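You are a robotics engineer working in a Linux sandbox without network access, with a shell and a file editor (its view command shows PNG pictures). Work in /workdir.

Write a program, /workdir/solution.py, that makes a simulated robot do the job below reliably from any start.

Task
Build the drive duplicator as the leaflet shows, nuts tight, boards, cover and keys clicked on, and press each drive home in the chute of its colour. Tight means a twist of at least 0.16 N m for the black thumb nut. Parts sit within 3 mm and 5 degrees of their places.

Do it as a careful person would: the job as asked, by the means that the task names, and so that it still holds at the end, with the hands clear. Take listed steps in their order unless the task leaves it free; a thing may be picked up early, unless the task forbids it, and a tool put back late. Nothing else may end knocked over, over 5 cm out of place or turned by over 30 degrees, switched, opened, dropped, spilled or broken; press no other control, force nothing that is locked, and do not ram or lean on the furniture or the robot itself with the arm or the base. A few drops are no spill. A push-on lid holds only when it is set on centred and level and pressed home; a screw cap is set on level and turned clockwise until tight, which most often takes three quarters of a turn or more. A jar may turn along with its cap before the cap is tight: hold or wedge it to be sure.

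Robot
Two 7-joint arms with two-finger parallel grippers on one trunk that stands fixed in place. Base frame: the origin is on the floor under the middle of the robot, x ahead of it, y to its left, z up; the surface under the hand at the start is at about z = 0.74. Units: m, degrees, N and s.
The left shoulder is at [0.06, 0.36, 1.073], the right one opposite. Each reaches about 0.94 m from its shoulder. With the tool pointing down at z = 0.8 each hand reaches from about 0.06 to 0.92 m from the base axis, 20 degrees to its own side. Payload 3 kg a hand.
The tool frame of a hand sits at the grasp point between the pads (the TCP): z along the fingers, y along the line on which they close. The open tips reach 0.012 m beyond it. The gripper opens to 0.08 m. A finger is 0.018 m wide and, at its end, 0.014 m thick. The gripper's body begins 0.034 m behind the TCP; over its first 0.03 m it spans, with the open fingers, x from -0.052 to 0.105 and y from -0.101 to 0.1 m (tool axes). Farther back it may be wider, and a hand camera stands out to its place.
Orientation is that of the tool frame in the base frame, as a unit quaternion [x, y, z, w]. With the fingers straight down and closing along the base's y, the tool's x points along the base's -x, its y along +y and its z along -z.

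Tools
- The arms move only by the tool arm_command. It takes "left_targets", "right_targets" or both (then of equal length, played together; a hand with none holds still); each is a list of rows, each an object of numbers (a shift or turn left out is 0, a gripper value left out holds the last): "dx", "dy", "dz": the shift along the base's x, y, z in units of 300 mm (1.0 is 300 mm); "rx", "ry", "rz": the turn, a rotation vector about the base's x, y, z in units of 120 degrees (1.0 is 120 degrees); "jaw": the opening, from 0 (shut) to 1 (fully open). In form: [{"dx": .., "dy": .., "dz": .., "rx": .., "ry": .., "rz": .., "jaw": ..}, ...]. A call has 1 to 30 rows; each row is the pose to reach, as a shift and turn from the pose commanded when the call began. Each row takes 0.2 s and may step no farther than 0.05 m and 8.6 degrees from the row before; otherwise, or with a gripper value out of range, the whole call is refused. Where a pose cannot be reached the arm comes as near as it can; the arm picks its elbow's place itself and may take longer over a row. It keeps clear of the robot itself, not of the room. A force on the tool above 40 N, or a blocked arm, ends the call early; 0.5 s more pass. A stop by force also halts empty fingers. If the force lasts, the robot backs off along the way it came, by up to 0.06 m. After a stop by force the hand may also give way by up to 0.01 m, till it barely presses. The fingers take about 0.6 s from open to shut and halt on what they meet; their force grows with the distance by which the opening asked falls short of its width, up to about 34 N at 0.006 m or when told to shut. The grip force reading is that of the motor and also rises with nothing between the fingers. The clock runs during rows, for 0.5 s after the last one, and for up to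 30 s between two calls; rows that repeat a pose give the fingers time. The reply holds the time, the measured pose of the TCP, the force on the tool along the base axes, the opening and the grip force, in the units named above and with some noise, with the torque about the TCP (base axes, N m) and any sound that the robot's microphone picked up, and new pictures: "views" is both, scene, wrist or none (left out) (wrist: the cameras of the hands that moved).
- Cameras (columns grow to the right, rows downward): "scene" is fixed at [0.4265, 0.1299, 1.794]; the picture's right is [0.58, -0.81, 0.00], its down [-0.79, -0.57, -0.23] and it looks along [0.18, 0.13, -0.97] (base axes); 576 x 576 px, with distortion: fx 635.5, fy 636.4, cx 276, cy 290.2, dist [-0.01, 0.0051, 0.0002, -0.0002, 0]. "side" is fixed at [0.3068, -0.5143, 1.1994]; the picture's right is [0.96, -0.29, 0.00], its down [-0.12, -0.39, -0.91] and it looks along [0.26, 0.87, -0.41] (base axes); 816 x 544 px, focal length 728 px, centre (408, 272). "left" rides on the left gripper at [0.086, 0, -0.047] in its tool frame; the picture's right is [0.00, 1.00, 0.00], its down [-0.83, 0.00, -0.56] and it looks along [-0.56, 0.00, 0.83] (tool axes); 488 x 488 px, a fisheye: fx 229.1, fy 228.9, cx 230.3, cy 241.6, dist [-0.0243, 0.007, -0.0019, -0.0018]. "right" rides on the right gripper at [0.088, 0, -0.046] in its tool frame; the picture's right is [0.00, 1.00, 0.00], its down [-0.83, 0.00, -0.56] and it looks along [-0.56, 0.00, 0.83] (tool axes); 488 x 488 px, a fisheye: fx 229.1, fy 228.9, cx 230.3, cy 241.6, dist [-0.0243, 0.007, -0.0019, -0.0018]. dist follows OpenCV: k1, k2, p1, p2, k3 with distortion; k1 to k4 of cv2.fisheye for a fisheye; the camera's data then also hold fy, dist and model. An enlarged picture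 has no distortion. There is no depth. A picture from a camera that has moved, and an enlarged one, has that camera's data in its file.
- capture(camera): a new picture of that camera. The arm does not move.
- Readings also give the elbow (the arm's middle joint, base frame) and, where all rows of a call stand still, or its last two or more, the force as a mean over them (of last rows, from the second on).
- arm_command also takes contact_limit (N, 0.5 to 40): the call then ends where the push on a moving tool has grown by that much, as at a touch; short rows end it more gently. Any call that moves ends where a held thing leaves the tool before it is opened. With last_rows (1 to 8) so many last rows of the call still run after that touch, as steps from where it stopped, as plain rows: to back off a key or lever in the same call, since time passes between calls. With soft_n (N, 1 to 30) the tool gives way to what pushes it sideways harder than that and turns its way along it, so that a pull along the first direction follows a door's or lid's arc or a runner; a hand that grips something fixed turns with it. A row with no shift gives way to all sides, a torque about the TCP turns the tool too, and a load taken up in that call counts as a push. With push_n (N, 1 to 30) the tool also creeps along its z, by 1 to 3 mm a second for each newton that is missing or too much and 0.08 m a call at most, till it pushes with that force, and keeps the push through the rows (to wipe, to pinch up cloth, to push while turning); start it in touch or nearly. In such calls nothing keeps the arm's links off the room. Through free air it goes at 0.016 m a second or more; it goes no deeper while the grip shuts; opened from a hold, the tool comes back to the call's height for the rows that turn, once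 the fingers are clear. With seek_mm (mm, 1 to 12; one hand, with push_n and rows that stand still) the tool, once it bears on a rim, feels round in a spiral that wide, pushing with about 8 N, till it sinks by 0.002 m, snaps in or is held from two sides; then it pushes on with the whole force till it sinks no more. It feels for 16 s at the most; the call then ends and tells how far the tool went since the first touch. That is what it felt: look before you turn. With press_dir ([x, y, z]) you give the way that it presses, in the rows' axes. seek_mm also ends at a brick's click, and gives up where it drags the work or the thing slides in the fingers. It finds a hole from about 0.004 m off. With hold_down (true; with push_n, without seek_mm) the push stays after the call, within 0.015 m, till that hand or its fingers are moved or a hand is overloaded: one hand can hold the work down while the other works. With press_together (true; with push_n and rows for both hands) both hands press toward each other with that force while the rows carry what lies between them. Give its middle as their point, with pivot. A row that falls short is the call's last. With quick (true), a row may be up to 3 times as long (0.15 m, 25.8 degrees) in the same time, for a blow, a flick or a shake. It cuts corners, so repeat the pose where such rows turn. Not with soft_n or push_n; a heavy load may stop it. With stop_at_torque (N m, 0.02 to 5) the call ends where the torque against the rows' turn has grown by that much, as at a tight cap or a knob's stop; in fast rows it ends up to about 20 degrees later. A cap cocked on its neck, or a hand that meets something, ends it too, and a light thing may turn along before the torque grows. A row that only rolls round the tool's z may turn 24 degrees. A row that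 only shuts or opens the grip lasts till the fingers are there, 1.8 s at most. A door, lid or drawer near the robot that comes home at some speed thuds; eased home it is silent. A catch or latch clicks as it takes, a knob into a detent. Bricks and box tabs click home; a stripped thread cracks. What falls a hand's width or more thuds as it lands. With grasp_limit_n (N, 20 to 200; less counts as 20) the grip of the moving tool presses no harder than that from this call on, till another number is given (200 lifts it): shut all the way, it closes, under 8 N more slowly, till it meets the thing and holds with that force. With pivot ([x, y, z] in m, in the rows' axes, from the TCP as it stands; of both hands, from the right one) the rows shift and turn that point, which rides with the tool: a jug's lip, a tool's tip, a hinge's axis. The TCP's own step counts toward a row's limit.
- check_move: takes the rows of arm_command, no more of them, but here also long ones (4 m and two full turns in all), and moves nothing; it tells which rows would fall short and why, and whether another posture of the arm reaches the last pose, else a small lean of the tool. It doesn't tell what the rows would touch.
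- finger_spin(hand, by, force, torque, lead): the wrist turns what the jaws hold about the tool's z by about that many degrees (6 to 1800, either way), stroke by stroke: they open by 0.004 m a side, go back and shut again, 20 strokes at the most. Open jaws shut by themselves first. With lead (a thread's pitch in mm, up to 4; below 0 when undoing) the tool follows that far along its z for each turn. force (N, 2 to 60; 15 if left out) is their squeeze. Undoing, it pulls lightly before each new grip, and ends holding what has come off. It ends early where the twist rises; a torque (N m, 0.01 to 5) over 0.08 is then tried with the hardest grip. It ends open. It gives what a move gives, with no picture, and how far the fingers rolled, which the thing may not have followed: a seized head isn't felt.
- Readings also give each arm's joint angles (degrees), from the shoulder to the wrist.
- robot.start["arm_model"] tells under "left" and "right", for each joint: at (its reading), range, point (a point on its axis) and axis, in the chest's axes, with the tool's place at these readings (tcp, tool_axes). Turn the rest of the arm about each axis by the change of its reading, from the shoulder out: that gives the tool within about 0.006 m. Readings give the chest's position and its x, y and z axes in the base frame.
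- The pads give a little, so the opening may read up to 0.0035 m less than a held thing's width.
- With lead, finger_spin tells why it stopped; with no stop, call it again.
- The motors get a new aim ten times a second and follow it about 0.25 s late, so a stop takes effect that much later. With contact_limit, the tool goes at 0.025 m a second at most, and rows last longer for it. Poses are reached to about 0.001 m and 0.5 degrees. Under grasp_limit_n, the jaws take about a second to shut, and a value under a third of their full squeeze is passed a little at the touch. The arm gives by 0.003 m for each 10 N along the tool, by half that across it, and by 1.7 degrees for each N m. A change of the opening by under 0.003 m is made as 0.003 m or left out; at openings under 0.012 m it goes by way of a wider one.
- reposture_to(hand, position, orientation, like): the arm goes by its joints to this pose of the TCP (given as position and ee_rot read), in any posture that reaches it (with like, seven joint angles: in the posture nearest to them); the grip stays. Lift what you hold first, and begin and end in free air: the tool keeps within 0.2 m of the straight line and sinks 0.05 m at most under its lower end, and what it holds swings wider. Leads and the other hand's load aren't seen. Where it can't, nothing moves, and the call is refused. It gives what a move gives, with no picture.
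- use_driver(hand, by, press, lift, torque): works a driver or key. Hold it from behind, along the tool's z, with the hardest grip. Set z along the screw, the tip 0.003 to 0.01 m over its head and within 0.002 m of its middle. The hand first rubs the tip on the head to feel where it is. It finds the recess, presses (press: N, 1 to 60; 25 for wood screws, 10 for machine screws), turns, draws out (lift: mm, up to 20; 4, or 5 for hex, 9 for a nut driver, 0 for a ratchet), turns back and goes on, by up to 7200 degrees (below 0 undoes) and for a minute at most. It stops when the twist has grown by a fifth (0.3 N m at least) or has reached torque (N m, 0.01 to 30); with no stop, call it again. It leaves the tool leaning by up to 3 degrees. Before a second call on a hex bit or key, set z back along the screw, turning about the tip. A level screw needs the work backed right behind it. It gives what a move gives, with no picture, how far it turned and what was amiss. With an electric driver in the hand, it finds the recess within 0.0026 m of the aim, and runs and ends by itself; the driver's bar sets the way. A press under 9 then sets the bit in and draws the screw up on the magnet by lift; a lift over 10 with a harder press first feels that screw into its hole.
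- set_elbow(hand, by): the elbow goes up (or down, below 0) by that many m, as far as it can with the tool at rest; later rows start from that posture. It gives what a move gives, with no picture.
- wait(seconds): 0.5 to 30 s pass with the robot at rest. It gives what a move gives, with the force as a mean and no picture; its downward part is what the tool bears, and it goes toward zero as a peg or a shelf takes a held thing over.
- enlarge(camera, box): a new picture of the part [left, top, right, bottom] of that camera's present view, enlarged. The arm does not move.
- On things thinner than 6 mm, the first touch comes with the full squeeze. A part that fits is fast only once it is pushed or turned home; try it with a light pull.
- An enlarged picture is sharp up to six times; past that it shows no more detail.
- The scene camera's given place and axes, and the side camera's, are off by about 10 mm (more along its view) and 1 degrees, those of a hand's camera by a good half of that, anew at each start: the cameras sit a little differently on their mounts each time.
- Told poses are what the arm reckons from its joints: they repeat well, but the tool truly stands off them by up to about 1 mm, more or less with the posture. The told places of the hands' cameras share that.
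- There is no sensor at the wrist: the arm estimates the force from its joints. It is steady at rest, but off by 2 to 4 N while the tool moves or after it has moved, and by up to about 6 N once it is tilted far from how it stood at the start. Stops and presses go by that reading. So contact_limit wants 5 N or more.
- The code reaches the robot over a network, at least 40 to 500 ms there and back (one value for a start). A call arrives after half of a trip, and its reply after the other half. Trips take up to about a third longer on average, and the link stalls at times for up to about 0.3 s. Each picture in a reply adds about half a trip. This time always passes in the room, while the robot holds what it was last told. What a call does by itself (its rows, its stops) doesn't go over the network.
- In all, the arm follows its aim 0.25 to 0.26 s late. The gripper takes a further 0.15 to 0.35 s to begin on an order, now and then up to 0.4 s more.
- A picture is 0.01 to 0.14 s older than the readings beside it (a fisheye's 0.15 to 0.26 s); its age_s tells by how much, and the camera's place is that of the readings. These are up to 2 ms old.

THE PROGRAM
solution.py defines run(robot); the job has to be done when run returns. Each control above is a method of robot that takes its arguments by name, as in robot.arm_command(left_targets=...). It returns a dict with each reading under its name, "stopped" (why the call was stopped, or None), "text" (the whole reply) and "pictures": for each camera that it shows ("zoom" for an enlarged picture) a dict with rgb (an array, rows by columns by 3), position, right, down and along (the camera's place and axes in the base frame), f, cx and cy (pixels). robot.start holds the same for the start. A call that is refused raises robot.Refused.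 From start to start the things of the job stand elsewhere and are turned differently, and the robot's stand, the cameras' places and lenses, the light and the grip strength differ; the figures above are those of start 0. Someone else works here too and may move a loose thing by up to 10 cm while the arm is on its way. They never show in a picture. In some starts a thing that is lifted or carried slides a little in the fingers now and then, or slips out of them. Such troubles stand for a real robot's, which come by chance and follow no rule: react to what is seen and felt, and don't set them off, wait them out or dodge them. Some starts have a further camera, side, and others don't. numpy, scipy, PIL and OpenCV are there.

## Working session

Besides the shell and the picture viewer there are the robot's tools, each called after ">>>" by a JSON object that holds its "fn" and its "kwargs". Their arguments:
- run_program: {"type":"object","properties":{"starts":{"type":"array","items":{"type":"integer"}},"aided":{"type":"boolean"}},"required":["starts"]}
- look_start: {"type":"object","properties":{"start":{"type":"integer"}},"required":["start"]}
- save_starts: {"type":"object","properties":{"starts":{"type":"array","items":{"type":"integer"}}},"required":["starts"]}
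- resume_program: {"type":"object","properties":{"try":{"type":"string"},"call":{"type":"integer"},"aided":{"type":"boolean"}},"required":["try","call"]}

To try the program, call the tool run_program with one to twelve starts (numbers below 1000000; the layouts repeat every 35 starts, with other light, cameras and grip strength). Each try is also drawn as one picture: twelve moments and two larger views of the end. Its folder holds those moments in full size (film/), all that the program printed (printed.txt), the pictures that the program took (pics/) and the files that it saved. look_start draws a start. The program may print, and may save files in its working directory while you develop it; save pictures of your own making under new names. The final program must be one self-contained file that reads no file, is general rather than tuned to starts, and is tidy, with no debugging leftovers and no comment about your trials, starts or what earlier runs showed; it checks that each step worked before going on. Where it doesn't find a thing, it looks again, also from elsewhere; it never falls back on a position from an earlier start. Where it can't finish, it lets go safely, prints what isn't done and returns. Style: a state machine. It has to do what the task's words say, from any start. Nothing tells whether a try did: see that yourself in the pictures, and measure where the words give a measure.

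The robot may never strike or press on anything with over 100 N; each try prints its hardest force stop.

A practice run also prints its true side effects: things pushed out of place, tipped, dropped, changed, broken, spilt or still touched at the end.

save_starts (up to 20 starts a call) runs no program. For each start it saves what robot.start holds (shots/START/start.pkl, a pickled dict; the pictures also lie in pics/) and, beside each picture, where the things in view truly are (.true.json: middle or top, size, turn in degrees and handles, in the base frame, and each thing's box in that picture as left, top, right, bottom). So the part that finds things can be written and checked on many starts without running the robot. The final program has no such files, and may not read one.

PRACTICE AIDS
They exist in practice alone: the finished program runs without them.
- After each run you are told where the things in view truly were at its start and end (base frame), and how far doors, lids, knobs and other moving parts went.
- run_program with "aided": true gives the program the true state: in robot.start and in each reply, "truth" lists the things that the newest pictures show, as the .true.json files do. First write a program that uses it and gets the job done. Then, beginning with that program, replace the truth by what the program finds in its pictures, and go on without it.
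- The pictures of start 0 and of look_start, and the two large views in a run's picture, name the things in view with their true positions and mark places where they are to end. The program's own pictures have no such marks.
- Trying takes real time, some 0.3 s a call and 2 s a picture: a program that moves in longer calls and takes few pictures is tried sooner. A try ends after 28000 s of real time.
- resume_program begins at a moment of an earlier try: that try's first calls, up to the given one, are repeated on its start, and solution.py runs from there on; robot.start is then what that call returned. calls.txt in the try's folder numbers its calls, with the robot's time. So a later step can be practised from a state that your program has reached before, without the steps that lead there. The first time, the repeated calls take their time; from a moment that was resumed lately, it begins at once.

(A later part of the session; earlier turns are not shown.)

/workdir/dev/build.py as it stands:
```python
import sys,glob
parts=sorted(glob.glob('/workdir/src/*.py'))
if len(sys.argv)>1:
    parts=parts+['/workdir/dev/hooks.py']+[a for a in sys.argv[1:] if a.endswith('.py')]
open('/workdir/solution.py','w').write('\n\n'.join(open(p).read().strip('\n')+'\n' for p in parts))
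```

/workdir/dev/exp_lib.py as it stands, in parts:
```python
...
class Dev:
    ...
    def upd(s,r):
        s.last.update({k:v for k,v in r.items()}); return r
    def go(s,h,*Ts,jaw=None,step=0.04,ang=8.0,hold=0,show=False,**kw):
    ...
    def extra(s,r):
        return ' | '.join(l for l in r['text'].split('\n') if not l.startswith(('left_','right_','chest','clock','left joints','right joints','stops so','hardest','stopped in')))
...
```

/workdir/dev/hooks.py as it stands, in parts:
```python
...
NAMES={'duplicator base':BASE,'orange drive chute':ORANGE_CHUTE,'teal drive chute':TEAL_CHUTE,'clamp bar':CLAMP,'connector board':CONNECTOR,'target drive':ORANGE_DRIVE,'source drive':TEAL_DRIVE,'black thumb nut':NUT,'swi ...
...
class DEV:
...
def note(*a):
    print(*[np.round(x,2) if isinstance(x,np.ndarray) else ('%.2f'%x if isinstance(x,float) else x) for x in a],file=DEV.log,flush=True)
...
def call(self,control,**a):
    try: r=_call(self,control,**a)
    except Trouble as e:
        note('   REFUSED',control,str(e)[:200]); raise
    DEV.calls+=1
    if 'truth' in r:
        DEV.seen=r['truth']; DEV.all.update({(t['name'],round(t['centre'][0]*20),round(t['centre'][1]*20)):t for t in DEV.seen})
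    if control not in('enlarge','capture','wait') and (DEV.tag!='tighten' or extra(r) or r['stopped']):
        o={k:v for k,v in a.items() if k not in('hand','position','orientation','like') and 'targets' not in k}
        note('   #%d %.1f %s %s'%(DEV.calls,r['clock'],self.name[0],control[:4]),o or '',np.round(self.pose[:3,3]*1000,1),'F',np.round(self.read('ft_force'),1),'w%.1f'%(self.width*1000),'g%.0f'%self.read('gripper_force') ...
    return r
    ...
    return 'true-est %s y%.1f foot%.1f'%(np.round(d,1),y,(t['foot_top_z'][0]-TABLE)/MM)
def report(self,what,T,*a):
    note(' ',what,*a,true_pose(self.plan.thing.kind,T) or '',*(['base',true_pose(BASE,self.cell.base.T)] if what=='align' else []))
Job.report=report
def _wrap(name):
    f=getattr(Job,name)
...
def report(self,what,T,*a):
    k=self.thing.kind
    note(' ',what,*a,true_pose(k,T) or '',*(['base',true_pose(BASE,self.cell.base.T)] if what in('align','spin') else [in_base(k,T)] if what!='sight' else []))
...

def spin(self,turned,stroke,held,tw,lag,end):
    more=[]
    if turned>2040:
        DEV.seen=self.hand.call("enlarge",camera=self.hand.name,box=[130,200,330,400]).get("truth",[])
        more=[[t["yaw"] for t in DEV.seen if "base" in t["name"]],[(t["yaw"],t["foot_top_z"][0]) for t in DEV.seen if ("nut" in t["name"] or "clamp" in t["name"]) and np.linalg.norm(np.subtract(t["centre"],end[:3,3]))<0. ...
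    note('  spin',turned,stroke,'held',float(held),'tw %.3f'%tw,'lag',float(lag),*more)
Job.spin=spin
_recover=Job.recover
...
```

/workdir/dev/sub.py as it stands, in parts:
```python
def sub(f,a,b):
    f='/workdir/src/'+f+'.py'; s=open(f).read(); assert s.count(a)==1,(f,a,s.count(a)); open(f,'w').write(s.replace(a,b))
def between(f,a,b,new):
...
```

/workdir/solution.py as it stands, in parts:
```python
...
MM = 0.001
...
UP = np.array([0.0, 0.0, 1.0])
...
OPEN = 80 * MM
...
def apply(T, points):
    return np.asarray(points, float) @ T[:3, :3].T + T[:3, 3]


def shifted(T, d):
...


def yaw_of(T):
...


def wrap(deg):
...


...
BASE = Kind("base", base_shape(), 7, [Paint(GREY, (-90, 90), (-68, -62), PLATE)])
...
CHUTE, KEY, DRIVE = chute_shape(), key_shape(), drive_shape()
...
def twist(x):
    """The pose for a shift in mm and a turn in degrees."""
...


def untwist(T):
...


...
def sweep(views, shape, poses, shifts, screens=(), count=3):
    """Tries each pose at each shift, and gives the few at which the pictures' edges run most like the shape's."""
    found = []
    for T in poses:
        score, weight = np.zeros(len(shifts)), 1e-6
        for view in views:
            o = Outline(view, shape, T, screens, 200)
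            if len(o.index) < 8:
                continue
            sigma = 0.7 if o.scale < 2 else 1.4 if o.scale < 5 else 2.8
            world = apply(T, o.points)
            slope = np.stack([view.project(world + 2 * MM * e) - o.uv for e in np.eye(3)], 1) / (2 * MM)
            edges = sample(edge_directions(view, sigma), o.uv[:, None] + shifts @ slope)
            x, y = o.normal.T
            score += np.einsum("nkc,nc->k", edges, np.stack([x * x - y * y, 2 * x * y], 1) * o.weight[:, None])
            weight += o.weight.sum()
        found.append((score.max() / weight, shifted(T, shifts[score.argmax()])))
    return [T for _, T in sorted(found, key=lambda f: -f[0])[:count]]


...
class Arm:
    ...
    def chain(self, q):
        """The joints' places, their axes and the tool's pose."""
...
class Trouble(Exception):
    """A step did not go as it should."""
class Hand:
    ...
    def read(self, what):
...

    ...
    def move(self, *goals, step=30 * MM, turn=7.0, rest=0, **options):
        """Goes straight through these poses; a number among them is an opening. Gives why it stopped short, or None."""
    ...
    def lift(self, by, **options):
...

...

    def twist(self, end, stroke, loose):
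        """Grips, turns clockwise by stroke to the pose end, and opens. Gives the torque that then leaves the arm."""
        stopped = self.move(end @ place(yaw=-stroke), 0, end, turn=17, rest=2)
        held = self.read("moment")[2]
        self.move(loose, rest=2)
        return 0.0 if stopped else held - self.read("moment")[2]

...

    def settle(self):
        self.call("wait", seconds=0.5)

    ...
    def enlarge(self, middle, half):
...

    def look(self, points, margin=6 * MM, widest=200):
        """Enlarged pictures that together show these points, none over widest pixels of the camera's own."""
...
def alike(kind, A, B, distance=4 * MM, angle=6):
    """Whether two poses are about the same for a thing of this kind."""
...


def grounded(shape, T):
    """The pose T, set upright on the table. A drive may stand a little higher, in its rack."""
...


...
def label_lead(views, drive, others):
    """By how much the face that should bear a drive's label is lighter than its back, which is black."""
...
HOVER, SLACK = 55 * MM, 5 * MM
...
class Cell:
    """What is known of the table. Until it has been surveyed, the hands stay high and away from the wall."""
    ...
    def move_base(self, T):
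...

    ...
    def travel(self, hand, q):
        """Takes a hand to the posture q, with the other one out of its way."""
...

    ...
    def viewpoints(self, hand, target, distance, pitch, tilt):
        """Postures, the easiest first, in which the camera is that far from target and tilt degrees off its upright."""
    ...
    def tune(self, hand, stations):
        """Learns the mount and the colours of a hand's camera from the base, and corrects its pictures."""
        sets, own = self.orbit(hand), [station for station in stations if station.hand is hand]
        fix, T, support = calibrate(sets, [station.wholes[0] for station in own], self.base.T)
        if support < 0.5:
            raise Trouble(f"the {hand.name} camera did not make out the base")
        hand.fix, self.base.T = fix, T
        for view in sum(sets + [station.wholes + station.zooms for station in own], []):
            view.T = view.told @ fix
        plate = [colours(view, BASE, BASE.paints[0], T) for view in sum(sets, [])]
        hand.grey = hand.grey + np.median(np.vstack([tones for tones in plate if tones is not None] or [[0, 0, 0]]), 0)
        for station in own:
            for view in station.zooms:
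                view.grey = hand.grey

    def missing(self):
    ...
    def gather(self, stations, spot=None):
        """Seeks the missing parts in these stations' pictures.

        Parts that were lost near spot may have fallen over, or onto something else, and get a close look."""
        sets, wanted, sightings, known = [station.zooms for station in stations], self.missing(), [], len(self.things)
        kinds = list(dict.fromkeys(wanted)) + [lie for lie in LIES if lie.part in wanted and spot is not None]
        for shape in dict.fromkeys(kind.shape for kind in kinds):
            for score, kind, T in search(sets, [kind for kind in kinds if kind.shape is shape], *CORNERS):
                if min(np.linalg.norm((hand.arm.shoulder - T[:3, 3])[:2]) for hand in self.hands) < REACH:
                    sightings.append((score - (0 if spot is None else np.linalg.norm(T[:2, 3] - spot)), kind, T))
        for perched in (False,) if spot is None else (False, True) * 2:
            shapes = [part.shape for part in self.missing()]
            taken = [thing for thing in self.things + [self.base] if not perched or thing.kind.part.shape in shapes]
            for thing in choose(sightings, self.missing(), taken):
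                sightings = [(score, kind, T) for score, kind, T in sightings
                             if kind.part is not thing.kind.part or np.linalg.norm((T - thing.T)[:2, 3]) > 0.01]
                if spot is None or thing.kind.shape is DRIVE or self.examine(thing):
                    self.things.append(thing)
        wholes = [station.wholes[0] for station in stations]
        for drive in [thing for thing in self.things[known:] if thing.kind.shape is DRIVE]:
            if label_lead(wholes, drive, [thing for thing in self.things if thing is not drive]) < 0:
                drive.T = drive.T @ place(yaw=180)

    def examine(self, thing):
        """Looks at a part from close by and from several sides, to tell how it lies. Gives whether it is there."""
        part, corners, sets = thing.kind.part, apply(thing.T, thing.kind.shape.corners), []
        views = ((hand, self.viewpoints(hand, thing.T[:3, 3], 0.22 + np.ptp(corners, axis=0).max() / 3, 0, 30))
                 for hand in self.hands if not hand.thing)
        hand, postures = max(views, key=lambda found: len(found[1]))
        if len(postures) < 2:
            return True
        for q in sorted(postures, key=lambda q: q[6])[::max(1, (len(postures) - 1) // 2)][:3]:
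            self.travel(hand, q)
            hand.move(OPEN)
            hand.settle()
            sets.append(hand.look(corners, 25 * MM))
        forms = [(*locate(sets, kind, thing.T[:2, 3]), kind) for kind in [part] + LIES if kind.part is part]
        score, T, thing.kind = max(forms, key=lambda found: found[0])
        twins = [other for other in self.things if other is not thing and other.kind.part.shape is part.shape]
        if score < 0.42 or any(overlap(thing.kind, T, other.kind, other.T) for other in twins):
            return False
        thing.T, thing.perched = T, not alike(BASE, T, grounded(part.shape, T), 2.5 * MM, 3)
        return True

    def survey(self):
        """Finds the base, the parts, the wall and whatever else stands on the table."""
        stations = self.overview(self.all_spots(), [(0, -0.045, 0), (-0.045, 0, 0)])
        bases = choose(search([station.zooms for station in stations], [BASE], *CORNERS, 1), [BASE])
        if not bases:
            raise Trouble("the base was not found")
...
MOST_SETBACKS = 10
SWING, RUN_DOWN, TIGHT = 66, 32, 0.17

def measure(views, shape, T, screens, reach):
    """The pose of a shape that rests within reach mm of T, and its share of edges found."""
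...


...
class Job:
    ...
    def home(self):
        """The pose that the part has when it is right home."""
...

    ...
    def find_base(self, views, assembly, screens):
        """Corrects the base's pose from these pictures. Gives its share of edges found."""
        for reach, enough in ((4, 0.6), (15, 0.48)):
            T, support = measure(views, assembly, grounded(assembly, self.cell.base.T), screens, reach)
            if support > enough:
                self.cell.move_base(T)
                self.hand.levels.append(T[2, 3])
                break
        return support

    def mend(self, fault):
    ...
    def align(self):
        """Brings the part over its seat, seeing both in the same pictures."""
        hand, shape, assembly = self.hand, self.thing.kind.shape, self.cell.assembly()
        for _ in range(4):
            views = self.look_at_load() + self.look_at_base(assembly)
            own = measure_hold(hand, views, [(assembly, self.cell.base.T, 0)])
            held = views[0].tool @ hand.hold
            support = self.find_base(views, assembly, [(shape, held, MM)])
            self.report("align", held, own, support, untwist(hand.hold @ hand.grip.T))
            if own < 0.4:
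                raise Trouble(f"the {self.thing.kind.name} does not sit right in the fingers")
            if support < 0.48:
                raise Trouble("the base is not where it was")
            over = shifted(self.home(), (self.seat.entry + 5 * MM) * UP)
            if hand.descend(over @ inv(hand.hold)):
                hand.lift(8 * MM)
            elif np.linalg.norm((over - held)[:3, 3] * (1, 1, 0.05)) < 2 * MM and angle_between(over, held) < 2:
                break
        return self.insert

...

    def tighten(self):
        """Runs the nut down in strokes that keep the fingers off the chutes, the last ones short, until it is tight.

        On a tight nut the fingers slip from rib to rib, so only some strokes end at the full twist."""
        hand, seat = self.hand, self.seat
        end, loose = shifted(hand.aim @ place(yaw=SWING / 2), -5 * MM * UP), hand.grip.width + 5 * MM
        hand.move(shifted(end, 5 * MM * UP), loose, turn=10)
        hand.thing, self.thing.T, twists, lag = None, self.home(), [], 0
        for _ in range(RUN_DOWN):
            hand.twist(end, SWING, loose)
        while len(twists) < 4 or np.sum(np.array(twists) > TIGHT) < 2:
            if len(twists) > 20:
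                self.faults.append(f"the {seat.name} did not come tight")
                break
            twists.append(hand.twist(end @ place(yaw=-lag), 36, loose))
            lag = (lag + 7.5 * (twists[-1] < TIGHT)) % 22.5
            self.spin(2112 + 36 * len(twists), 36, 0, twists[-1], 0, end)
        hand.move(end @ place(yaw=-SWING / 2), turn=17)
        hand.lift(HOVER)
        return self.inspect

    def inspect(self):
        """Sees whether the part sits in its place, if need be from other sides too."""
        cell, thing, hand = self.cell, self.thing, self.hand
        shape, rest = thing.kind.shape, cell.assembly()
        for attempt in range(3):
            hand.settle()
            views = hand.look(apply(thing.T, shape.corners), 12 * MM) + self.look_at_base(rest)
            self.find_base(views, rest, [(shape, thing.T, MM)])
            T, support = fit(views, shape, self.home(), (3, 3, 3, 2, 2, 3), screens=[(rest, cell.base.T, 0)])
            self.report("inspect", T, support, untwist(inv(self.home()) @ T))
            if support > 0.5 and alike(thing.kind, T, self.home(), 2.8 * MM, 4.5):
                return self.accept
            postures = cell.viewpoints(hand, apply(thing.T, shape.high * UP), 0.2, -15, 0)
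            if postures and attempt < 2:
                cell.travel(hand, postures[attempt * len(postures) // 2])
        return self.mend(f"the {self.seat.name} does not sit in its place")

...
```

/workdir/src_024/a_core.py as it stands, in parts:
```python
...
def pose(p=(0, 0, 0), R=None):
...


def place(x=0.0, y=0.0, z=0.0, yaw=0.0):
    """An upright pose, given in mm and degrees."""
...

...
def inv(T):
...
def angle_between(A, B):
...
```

```bash
cd /workdir; sed -n 262,276p runs/026_start26/log.txt | cut -c1-170; grep -n "" runs/026_start26/calls.txt | sed -n '1,4p' | cut -c1-200; awk 'NR>1 && /right_targets/' runs/026_start26/calls.txt | wc -l
```

```text
   #524 726.8 r arm_  [485.4 144.6 808.3] F [-0.6  0.4  0.2] w22.9 g36 
   #525 727.9 r repo  [484.4 145.2 869.7] F [1.8 0.7 0.2] w22.9 g35 
   #526 729.7 r repo  [684.7  79.3 870.2] F [ 1.7 -0.7  0.5] w22.9 g36 
   #527 730.7 r repo  [685.3  79.8 814. ] F [2.6 0.2 1.2] w22.9 g36 
  align 0.81 0.69 [-0.25  0.19 -0.45  0.46 -0.23  0.  ] true-est [-0.8 -0.6 -0. ] y0.0 foot59.0 base true-est [ 0.   0.4 -0.1] y-0.4 foot0.0
   #532 734.1 r arm_  [685.   81.4 811.9] F [ 2.7 -0.3  0.3] w22.9 g36 
   #533 735.5 r arm_ {'contact_limit': 7.0} [685.7  81.7 797. ] F [ 2.8 -0.6  1.6] w22.9 g36 
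  align 0.78 0.66 [-0.28  0.19 -0.48  0.39 -0.12  0.  ] true-est [-0.6  0.2 -0.3] y0.0 foot44.0 base true-est [-0.   0.9 -0.1] y-0.4 foot0.0
   #538 738.9 r arm_  [686.   80.5 797.8] F [ 2.8 -0.5  0.9] w22.9 g35 
   #539 739.7 r arm_ {'contact_limit': 7.0} [686.   80.6 797.9] F [ 2.8 -0.4  0.9] w22.9 g36 
   #540 740.5 r arm_  [686.   80.6 797.8] F [ 2.8 -0.4  1. ] w22.9 g36 
   #541 742.2 r arm_ {'contact_limit': 7.0} [685.8  81.3 785.5] F [ 1.5 -1.6  2.8] w22.9 g36  STOP: stopped in row 4 (right hand): the force on the tool changed by as muc
  touch -0.32 true-est [ 0.4 -0.6  0. ] y0.0 foot32.0 inB [88. 27. 32.] y-141.0
  spin 2148 36 held 0.00 tw 0.170 lag 0.00 [-90.0] [(89.0, 0.751), (106.0, 0.766)]
  spin 2184 36 held 0.00 tw 0.270 lag 0.00 [-90.0] [(89.0, 0.751), (77.0, 0.766)]
1:1 2.2 s reposture_to
2:2 4.1 s reposture_to
3:3 5.8 s reposture_to
4:4 6.9 s wait
0
```

```bash
cd /workdir && sed -n '540,546p;600,616p' runs/026_start26/calls.txt | tr '\n' ';'; grep -n "spin 2868" -A3 runs/026_start26/log.txt | cut -c1-150; ls runs/026_start26 | grep -v pkl; cat dev/exp_lib.py | head -40
```

```text
540 740.5 s arm_command;541 742.2 s arm_command;542 743.3 s wait;543 745.4 s arm_command;544 749.0 s arm_command;545 750.5 s arm_command;546 754.1 s arm_command;600 894.6 s arm_command;601 896.1 s arm_command;602 899.7 s arm_command;603 901.3 s arm_command;604 904.8 s arm_command;605 906.6 s arm_command;606 910.1 s arm_command;607 911.7 s arm_command;608 914.9 s arm_command;609 916.6 s arm_command;610 916.7 s enlarge;611 920.0 s arm_command;612 921.4 s arm_command;613 921.5 s enlarge;614 924.8 s arm_command;615 926.3 s arm_command;616 926.4 s enlarge;295:  spin 2868 36 held 0.00 tw -0.020 lag 0.00 [-90.0] [(87.0, 0.751), (69.0, 0.766)]
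296-  inspect 0.73 [ 0.15 -0.21  0.62 -0.1   0.45  0.01] true-est [-0.6  1.  -0.2] y0.0 foot26.0 inB [87. 27. 26.] y159.0
297-== switch board -> switch board left cost 4.07 w 52.60 at [26. -2. 28.] z [ 0.    0.21 -0.98] askew 0 call 675 pic 195 t 1343
298-   #676 1023.8 r repo  [ 539.8 -105.4  951.7] F [ 0.  -0.3  0. ] w28.5 g0 
calls.txt
film
film.png
log.txt
pics
printed.txt
solution.py

import pickle, time
class Dev:
    def __init__(s, robot):
        s.r=robot; s.last=dict(robot.start); s.log=[]; s.t0=time.time()
        s.cmd={h:s.pose(h) for h in HANDS}
        s.lens={c:View(p) for c,p in robot.start.get('pictures',{}).items()}
        s.n=0
    def pose(s,h):
        return pose(s.last[h+'_position'],Rotation.from_quat(s.last[h+'_ee_rot']).as_matrix())
    def upd(s,r):
        s.last.update({k:v for k,v in r.items()}); return r
    def go(s,h,*Ts,jaw=None,step=0.04,ang=8.0,hold=0,show=False,**kw):
        way=[];A=s.cmd[h]
        for T in Ts:
            n=max(1,math.ceil(np.linalg.norm(T[:3,3]-A[:3,3])/step-1e-6),math.ceil(angle_between(A,T)/ang-1e-6))
            way+=[blend(A,T,(i+1)/n) for i in range(n)];A=T
        way+=[way[-1]]*hold
        while way:
            part,way=way[:30],way[30:]
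            A=s.cmd[h];rows=[]
            for T in part:
                d=(T[:3,3]-A[:3,3])/0.3;v=np.degrees(rotvec(T[:3,:3]@A[:3,:3].T))/120
                row=dict(zip(['dx','dy','dz','rx','ry','rz'],map(float,[*d,*v])))
                if jaw is not None: row['jaw']=float(jaw/0.08)
                rows.append(row)
            r=s.upd(s.r.arm_command(**{h+'_targets':rows},**kw))
            s.cmd[h]=part[-1]
            e=s.pose(h)[:3,3]-s.cmd[h][:3,3]
            if show or r['stopped'] or np.linalg.norm(e)>0.003:
                print('go',h,'t=%.1f'%r['clock'],'stopped',r['stopped'],'p',np.round(s.pose(h)[:3,3]*1000,1),'err',np.round(e*1000,1),'%.2f'%angle_between(s.pose(h),s.cmd[h]),'F',r[h+'_ft_force'],'M',r[h+'_moment'],'w',r[h+'_grip_width'],r[h+'_gripper_force'],s.extra(r))
            if r['stopped'] or np.linalg.norm(e)>0.003 or 'push_n' in kw or 'soft_n' in kw:
                s.cmd[h]=s.pose(h); break
        return r
    def extra(s,r):
        return ' | '.join(l for l in r['text'].split('\n') if not l.startswith(('left_','right_','chest','clock','left joints','right joints','stops so','hardest','stopped in')))
    def keep(s,tag,cam,pic,r):
        rec=dict(tag=tag,cam=cam,pic=pic,tool={h:s.pose(h) for h in HANDS},w={h:s.last[h+'_grip_width'] for h in HANDS},q={h:s.last[h+'_joint angles'] for h in HANDS},truth=r.get('truth'))
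        pickle.dump(rec,open('p%03d_%s.pkl'%(s.n,tag),'wb')); s.n+=1
        return View(pic)
```

```bash
cd /workdir && cat > /tmp/x.py <<'E'
def run(robot):
    d=Dev(robot); h='right'; end=d.pose(h); loose=0.0285
    def nut():
        tr=robot.enlarge(camera=h,box=[130,200,330,400]).get('truth',[])
        return [t['yaw'] for t in tr if ('nut' in t['name'] or 'clamp' in t['name']) and np.linalg.norm(np.subtract(t['centre'],end[:3,3]))<0.03]
    import io,contextlib
    def stroke(lim,ang):
        with contextlib.redirect_stdout(io.StringIO()):
            d.go(h,end@place(yaw=-36),jaw=loose,ang=17); d.go(h,d.cmd[h],jaw=0,hold=1)
            m0=d.last[h+'_moment'][2]
            r=d.go(h,end,ang=ang,stop_at_torque=lim)
            m1=r[h+'_moment'][2]; left=angle_between(d.pose(h),end)
            d.go(h,d.cmd[h],jaw=loose,hold=2); m2=d.last[h+'_moment'][2]
        print(lim,ang,'left %.0f'%left,'m %.2f %.2f %.2f'%(m0,m1,m2),nut(),(r['stopped'] or '')[8:90])
    for k in range(9): stroke(0.2,4)
    for lim in (0.2,0.3,0.4,0.5,0.6,0.8):
        stroke(lim,4); stroke(lim,12)
    with contextlib.redirect_stdout(io.StringIO()): d.go(h,end@place(yaw=-36),jaw=loose,ang=17)
    for tq in (0.2,0.35):
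        r=d.upd(robot.finger_spin(hand=h,by=30,force=34,torque=tq,lead=1)); d.cmd[h]=d.pose(h)
        print(d.extra(r)[:500],r['stopped'],nut(),np.round(untwist(inv(end)@d.pose(h)),1))
        with contextlib.redirect_stdout(io.StringIO()): d.go(h,end@place(yaw=-36),jaw=loose,ang=17)
E
cat src/a_core.py dev/exp_lib.py /tmp/x.py > solution.py; grep -n "^HANDS\|^def untwist\|^def place" solution.py src/*.py
```

```text
solution.py:17:HANDS = ("left", "right")
solution.py:36:def place(x=0.0, y=0.0, z=0.0, yaw=0.0):
src/a_core.py:17:HANDS = ("left", "right")
src/a_core.py:36:def place(x=0.0, y=0.0, z=0.0, yaw=0.0):
src/d_fit.py:103:def untwist(T):
```

```bash
cd /workdir && cat src/a_core.py src/b_shape.py src/c_parts.py src/d_fit.py dev/exp_lib.py /tmp/x.py > solution.py && python3 -c "exec(open('solution.py').read())"
```

```text
(no output)
```

>>> {"fn": "resume_program", "kwargs": {"try": "026_start26", "call": 603, "aided": true}}

```text
start 26: the program ran to its end; ended at 1061 s after 112 calls; force stops 0; side effects: none; picture: runs/027_start26/film.png
truly, at the start (base frame, m): duplicator base middle [0.659, 0.169, 0.759], turned -90.0 degrees; orange drive chute middle [0.792, 0.204, 0.766], turned -84.0 degrees; teal drive chute middle [0.882, 0.156, 0.766], turned -90.0 degrees; clamp bar middle [0.83, 0.358, 0.747], turned -107.0 degrees; clamp bar middle [0.425, 0.242, 0.747], turned 65.0 degrees; connector board middle [0.658, -0.13, 0.747], turned -174.0 degrees; target drive middle [0.772, -0.126, 0.817], turned -58.0 degrees; connector board middle [0.425, 0.053, 0.747], turned -3.0 degrees; source drive middle [0.817, -0.098, 0.817], turned -58.0 degrees; black thumb nut middle [0.486, 0.144, 0.746], turned 141.0 degrees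; black thumb nut middle [0.585, -0.047, 0.746], turned -50.0 degrees; switch board middle [0.543, 0.342, 0.751], turned 160.0 degrees; display module middle [0.73, 0.379, 0.748], turned 28.0 degrees; switch cover middle [0.624, 0.43, 0.748], turned -166.0 degrees; white key cap middle [0.723, 0.325, 0.746], turned -82.0 degrees; red key cap middle [0.679, 0.036, 0.746], turned -87.0 degrees
truly, at the end (base frame, m): duplicator base middle [0.659, 0.168, 0.759], turned -90.0 degrees; orange drive chute middle [0.664, 0.169, 0.776], turned -90.0 degrees; teal drive chute middle [0.708, 0.168, 0.776], turned 90.0 degrees; clamp bar middle [0.686, 0.256, 0.758], turned -91.0 degrees; clamp bar middle [0.686, 0.081, 0.758], turned 86.0 degrees; connector board middle [0.708, 0.169, 0.757], turned -90.0 degrees; target drive middle [0.386, -0.1, 0.813], turned -136.0 degrees; connector board middle [0.664, 0.168, 0.757], turned -90.0 degrees; source drive middle [0.816, -0.098, 0.817], turned -58.0 degrees; black thumb nut middle [0.686, 0.081, 0.772], turned 71.0 degrees; black thumb nut middle [0.685, 0.257, 0.772], turned -69.0 degrees; switch board middle [0.543, 0.342, 0.751], turned 160.0 degrees; display module middle [0.73, 0.379, 0.748], turned 28.0 degrees; switch cover middle [0.624, 0.43, 0.748], turned -166.0 degrees; white key cap middle [0.723, 0.325, 0.746], turned -82.0 degrees; red key cap middle [0.679, 0.036, 0.746], turned -87.0 degrees
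0.2 4 left 0 m 0.03 -0.10 -0.08 [89.0, -121.0] 
0.2 4 left 0 m -0.02 0.08 0.06 [89.0, -158.0] 
0.2 4 left 0 m 0.02 0.03 0.04 [89.0, 166.0] 
0.2 4 left 0 m 0.09 0.03 -0.10 [89.0, 131.0] 
0.2 4 left 23 m -0.04 -0.04 0.03 [89.0, 124.0] in row 4 (right hand): the torque grew by the amount asked; the commanded pose is 
0.2 4 left 18 m -0.05 -0.14 -0.03 [89.0, 106.0] in row 5 (right hand): the torque grew by the amount asked; the commanded pose is 
0.2 4 left 35 m -0.05 -0.03 0.07 [89.0, 106.0] in row 2 (right hand): the torque grew by the amount asked; the commanded pose is 
0.2 4 left 34 m -0.06 -0.13 0.05 [89.0, 106.0] in row 2 (right hand): the torque grew by the amount asked; the commanded pose is 
0.2 4 left 34 m 0.05 -0.10 0.00 [89.0, 106.0] in row 3 (right hand): the torque grew by the amount asked; the commanded pose is 
0.2 4 left 34 m 0.00 -0.14 -0.07 [89.0, 107.0] in row 2 (right hand): the torque grew by the amount asked; the commanded pose is 
0.2 12 left 34 m -0.20 -0.05 -0.03 [89.0, 106.0] in row 2 (right hand): the torque grew by the amount asked; the commanded pose is 
0.3 4 left 29 m -0.08 -0.01 0.12 [89.0, 102.0] in row 3 (right hand): the torque grew by the amount asked; the commanded pose is 
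0.3 12 left 16 m 0.00 -0.08 0.03 [89.0, 89.0] in row 3 (right hand): the torque grew by the amount asked; the commanded pose is 
0.4 4 left 1 m -0.01 0.00 0.00 [88.0, 77.0] in row 9 (right hand): the torque grew by the amount asked; the commanded pose is 
0.4 12 left 30 m -0.10 -0.15 -0.11 [88.0, 74.0] in row 2 (right hand): the torque grew by the amount asked; the commanded pose is 
0.5 4 left 1 m -0.03 0.14 -0.04 [87.0, 73.0] 
0.5 12 left 1 m -0.06 0.21 -0.03 [87.0, 72.0] 
0.6 4 left 0 m 0.03 0.08 -0.10 [87.0, 72.0] 
0.6 12 left 0 m -0.11 0.00 -0.06 [87.0, 72.0] 
0.8 4 left 0 m 0.00 0.21 0.02 [87.0, 71.0] 
0.8 12 left 1 m -0.12 0.15 -0.02 [86.0, 71.0] 
fingers rolled: 2.0 | strokes: 2 | stopped: the twist at the wrist rose to the torque asked for the twist at the wrist rose to the torque asked for [86.0, 71.0] [ -0.3   0.5  -0.    0.2  -0.1 -28.4]
fingers rolled: 2.0 | strokes: 2 | stopped: the twist at the wrist rose to the torque asked for the twist at the wrist rose to the torque asked for [86.0, 71.0] [ -0.5   0.5  -0.1   0.2  -0.1 -24.6]
```

```bash
cd /workdir
for d in runs/02[1236]_start*; do echo -n "${d#runs/}:$(grep -oE " w2[23]\.[0-9] g[0-9]+" $d/log.txt | awk '{print $2}' | sort | uniq -c | sort -rn | head -1 | awk '{print $2}') "; done; echo; grep -n "def tones" -A8 src/a_core.py; grep -n "tones(" src/*.py
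```

```text
021_start0:g34 021_start2:g40 021_start3:g34 021_start4:g40 021_start5:g43 021_start7:g36 021_start8:g31 022_start10:g43 022_start11:g39 022_start12:g37 022_start13: 022_start14:g39 022_start15:g42 022_start9:g35 023_start13:g38 023_start15:g42 023_start17:g36 023_start20:g41 023_start22:g33 023_start23: 023_start27:g40 026_start16:g33 026_start18:g37 026_start19:g34 026_start21:g36 026_start24:g33 026_start25:g44 026_start26:g36 
src/d_fit.py:3:def tones(rgb):
src/d_fit.py:21:    return tones(cv2.GaussianBlur(view.rgb.astype(np.float32), (0, 0), sigma))
src/h_find.py:92:    return tones(sample(view.rgb, uv[None, shown]))[0] - view.grey if shown.mean() > 0.5 else None
src/h_find.py:195:            found += list((tones(sample(view.rgb, uv[None]))[0] - view.grey)[shown, 0])
```

```bash
cd /workdir && cp -r src src_026 && cat > /tmp/ed.py <<'E'
exec(open('/workdir/dev/sub.py').read())
between('g_hand','    def twist(self','    def settle','''    def twist(self, end, stroke, loose, torque):
        """Grips, turns clockwise by stroke to the pose end, and opens. Gives whether this torque ended the turn."""
        self.move(end @ place(yaw=-stroke), 0, turn=17)
        stopped = self.move(end, turn=12, stop_at_torque=torque)
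        self.move(loose, rest=1)
        return "torque" in (stopped or "")

    def swing(self, q, splits=2):
        """Goes by the joints to the posture q, if need be in stages. Gives why it stopped short, or None."""
        T = self.arm.chain(q)[2][0]
        try:
            stopped = self.call("reposture_to", hand=self.name, position=T[:3, 3].tolist(), like=list(map(float, q)),
                                orientation=Rotation.from_matrix(T[:3, :3]).as_quat().tolist())["stopped"]
        except Trouble:
            if not splits:
                raise
            return self.swing((self.posture + q) / 2, splits - 1) or self.swing(q, splits - 1)
        self.aim = self.pose
        return stopped

''')
between('j_job','    def tighten(self','    def inspect','''    def tighten(self):
        """Runs the nut down in strokes that keep the fingers off the chutes, until the twist ends most of them.

        The strokes differ a little, so that the fingers meet the nut's ribs in different ways."""
        hand, tight = self.hand, []
        end, loose = shifted(hand.aim @ place(yaw=SWING / 2), -5 * MM * UP), hand.grip.width + 5 * MM
        hand.move(shifted(end, 5 * MM * UP), loose, turn=10)
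        hand.thing, self.thing.T = None, self.home()
        while len(tight) < FEWEST_STROKES or sum(tight[-5:]) < 4:
            if len(tight) == MOST_STROKES:
                self.faults.append(f"the {self.seat.name} did not come tight")
                break
            tight.append(hand.twist(end, SWING - 7 * (len(tight) % 3), loose, TIGHT))
            self.spin(tight, end)
        hand.move(end @ place(yaw=-SWING / 2), turn=17)
        hand.lift(HOVER)
        return self.inspect

''')
sub('j_job','SWING, RUN_DOWN, TIGHT = 66, 32, 0.17','SWING, TIGHT, FEWEST_STROKES, MOST_STROKES = 68, 0.3, 30, 55')
sub('j_job','''        """Corrects the base's pose from these pictures. Gives its share of edges found."""
        for reach, enough in ((4, 0.6), (15, 0.48)):
            T, support = measure(views, assembly, grounded(assembly, self.cell.base.T), screens, reach)
            if support > enough:
                self.cell.move_base(T)
                self.hand.levels.append(T[2, 3])
                break
        return support
''','''        """Corrects the base's pose from these pictures. Gives whether it was found."""
        base = self.cell.base
        for reach, enough, enough_in_place in ((4, 0.6, 0.6), (15, 0.48, 0.36)):
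            T, support = measure(views, assembly, grounded(assembly, base.T), screens, reach)
            self.report("base", T, support)
            if support > (enough_in_place if alike(BASE, T, base.T, 2 * MM, 1) else enough):
                self.cell.move_base(T)
                self.hand.levels.append(T[2, 3])
                return True
        return False
''')
sub('j_job','''            support = self.find_base(views, assembly, [(shape, held, MM)])
            self.report("align", held, own, support, untwist(hand.hold @ hand.grip.T))
            if own < 0.4:
                raise Trouble(f"the {self.thing.kind.name} does not sit right in the fingers")
            if support < 0.48:
''','''            found = self.find_base(views, assembly, [(shape, held, MM)])
            self.report("align", held, own, self.support, untwist(hand.hold @ hand.grip.T))
            if own < 0.3:
                raise Trouble(f"the {self.thing.kind.name} does not sit right in the fingers")
            if not found:
''')
between('i_cell','        wholes = [station.wholes[0] for station in stations]\n        for drive','        forms = [','''        for drive in [thing for thing in self.things[known:] if thing.kind.shape is DRIVE]:
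            self.face(drive, [station.wholes[0] for station in stations])

    def close_looks(self, thing):
        """Sets of pictures of a thing from close by and from several sides, if a free hand gets there."""
        corners, sets = apply(thing.T, thing.kind.shape.corners), []
        distance = 0.22 + np.ptp(corners, axis=0).max() / 3
        ways = [(hand, self.viewpoints(hand, corners.mean(0), distance, 0, 30)) for hand in self.hands if not hand.thing]
        hand, postures = max(ways, key=lambda found: len(found[1]))
        for q in sorted(postures, key=lambda q: q[6])[::max(1, (len(postures) - 1) // 2)][:3]:
            self.travel(hand, q)
            hand.move(OPEN)
            hand.settle()
            sets.append(hand.look(corners, 25 * MM))
        return sets

    def face(self, drive, views):
        """Turns a drive's pose round if its label is on the other side. Where the pictures leave doubt, it takes more."""
        others = [thing for thing in self.things if thing is not drive]
        if abs(label_lead(views, drive, others)) < 0.25:
            views = sum(self.close_looks(drive), views)
        if label_lead(views, drive, others) < 0:
            drive.T = drive.T @ place(yaw=180)

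    def examine(self, thing):
        """Looks at a part closely, to tell how it lies. Gives whether it is there."""
        part, sets = thing.kind.part, self.close_looks(thing)
        if len(sets) < 2:
            return True
''')
sub('i_cell','''        for view in sum(sets + [station.wholes + station.zooms for station in own], []):
            view.T = view.told @ fix
''','''        views = sum((station.wholes + station.zooms for station in own), [])
        for view in sum(sets, views):
            view.T = view.told @ fix
''')
sub('i_cell','''        for station in own:
            for view in station.zooms:
                view.grey = hand.grey
''','''        for view in views:
            view.grey = hand.grey
''')
E
python3 /tmp/ed.py && cat dev/sub.py && grep -n "def alike" -A8 src/*.py && python3 - <<'E'
s=open('/workdir/dev/hooks.py').read()
a=s.index('def spin(self,turned'); b=s.index('Job.spin=spin')
s=s[:a]+'''def spin(self,tight,end):
    if len(tight)==29: note('  spin early stops',[i for i,t in enumerate(tight) if t])
    if len(tight)>29:
        DEV.seen=self.hand.call("enlarge",camera=self.hand.name,box=[130,200,330,400]).get("truth",[])
        note('  spin',len(tight),tight[-1],[t["yaw"] for t in DEV.seen if ("nut" in t["name"] or "clamp" in t["name"]) and np.linalg.norm(np.subtract(t["centre"],end[:3,3]))<0.03])
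'''+s[b:]
s=s.replace('''def report(self,what,T,*a):
    k=self.thing.kind
''','''def report(self,what,T,*a):
    k=self.thing.kind
    if what=='base': self.support=a[0]; return
''')
s=s.replace("(DEV.tag!='tighten' or extra(r) or r['stopped'])","(DEV.tag!='tighten' or extra(r) and 'torque' not in extra(r) or r['stopped'] and 'torque' not in r['stopped'])")
s+='''
_face=Cell.face
def face(self,drive,views):
    n=DEV.n; lead=label_lead(views,drive,[t for t in self.things if t is not drive]); _face(self,drive,views)
    t=[t for t in DEV.all.values() if NAMES.get(t['name']) is drive.kind and np.linalg.norm(np.subtract(t['centre'][:2],drive.T[:2,3]))<0.02]
    note('!! face',drive.kind.name,'lead %.2f'%lead,'pics',DEV.n-n,'err',[round(wrap(x['yaw']-yaw_of(drive.T))) for x in t])
Cell.face=face
'''
open('/workdir/dev/hooks.py','w').write(s)
E
python3 dev/build.py dev/e0.py && python3 -m pyflakes solution.py 2>&1 | head; python3 -c "
import os;os.chdir('/tmp');exec(open('/workdir/solution.py').read())"
```

```text
def sub(f,a,b):
    f='/workdir/src/'+f+'.py'; s=open(f).read(); assert s.count(a)==1,(f,a,s.count(a)); open(f,'w').write(s.replace(a,b))
def between(f,a,b,new):
    f='/workdir/src/'+f+'.py'; s=open(f).read(); assert s.count(a)==1,(f,a,s.count(a)); i=s.index(a); j=s.index(b,i); open(f,'w').write(s[:i]+new+s[j:])
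src/h_find.py:111:def alike(kind, A, B, distance=4 * MM, angle=6):
src/h_find.py-112-    """Whether two poses are about the same for a thing of this kind."""
src/h_find.py-113-    return np.linalg.norm(A[:3, 3] - B[:3, 3]) < distance and (
src/h_find.py-114-        kind.round or min(angle_between(A @ place(yaw=turn), B) for turn in kind.turns) < angle)
src/h_find.py-115-
src/h_find.py-116-
src/h_find.py-117-def grounded(shape, T):
src/h_find.py-118-    """The pose T, set upright on the table. A drive may stand a little higher, in its rack."""
src/h_find.py-119-    return pose((*T[:2, 3], TABLE + 2 * MM * (shape is DRIVE)), rot_z(yaw_of(T)))
python3.13: No module named pyflakes
```

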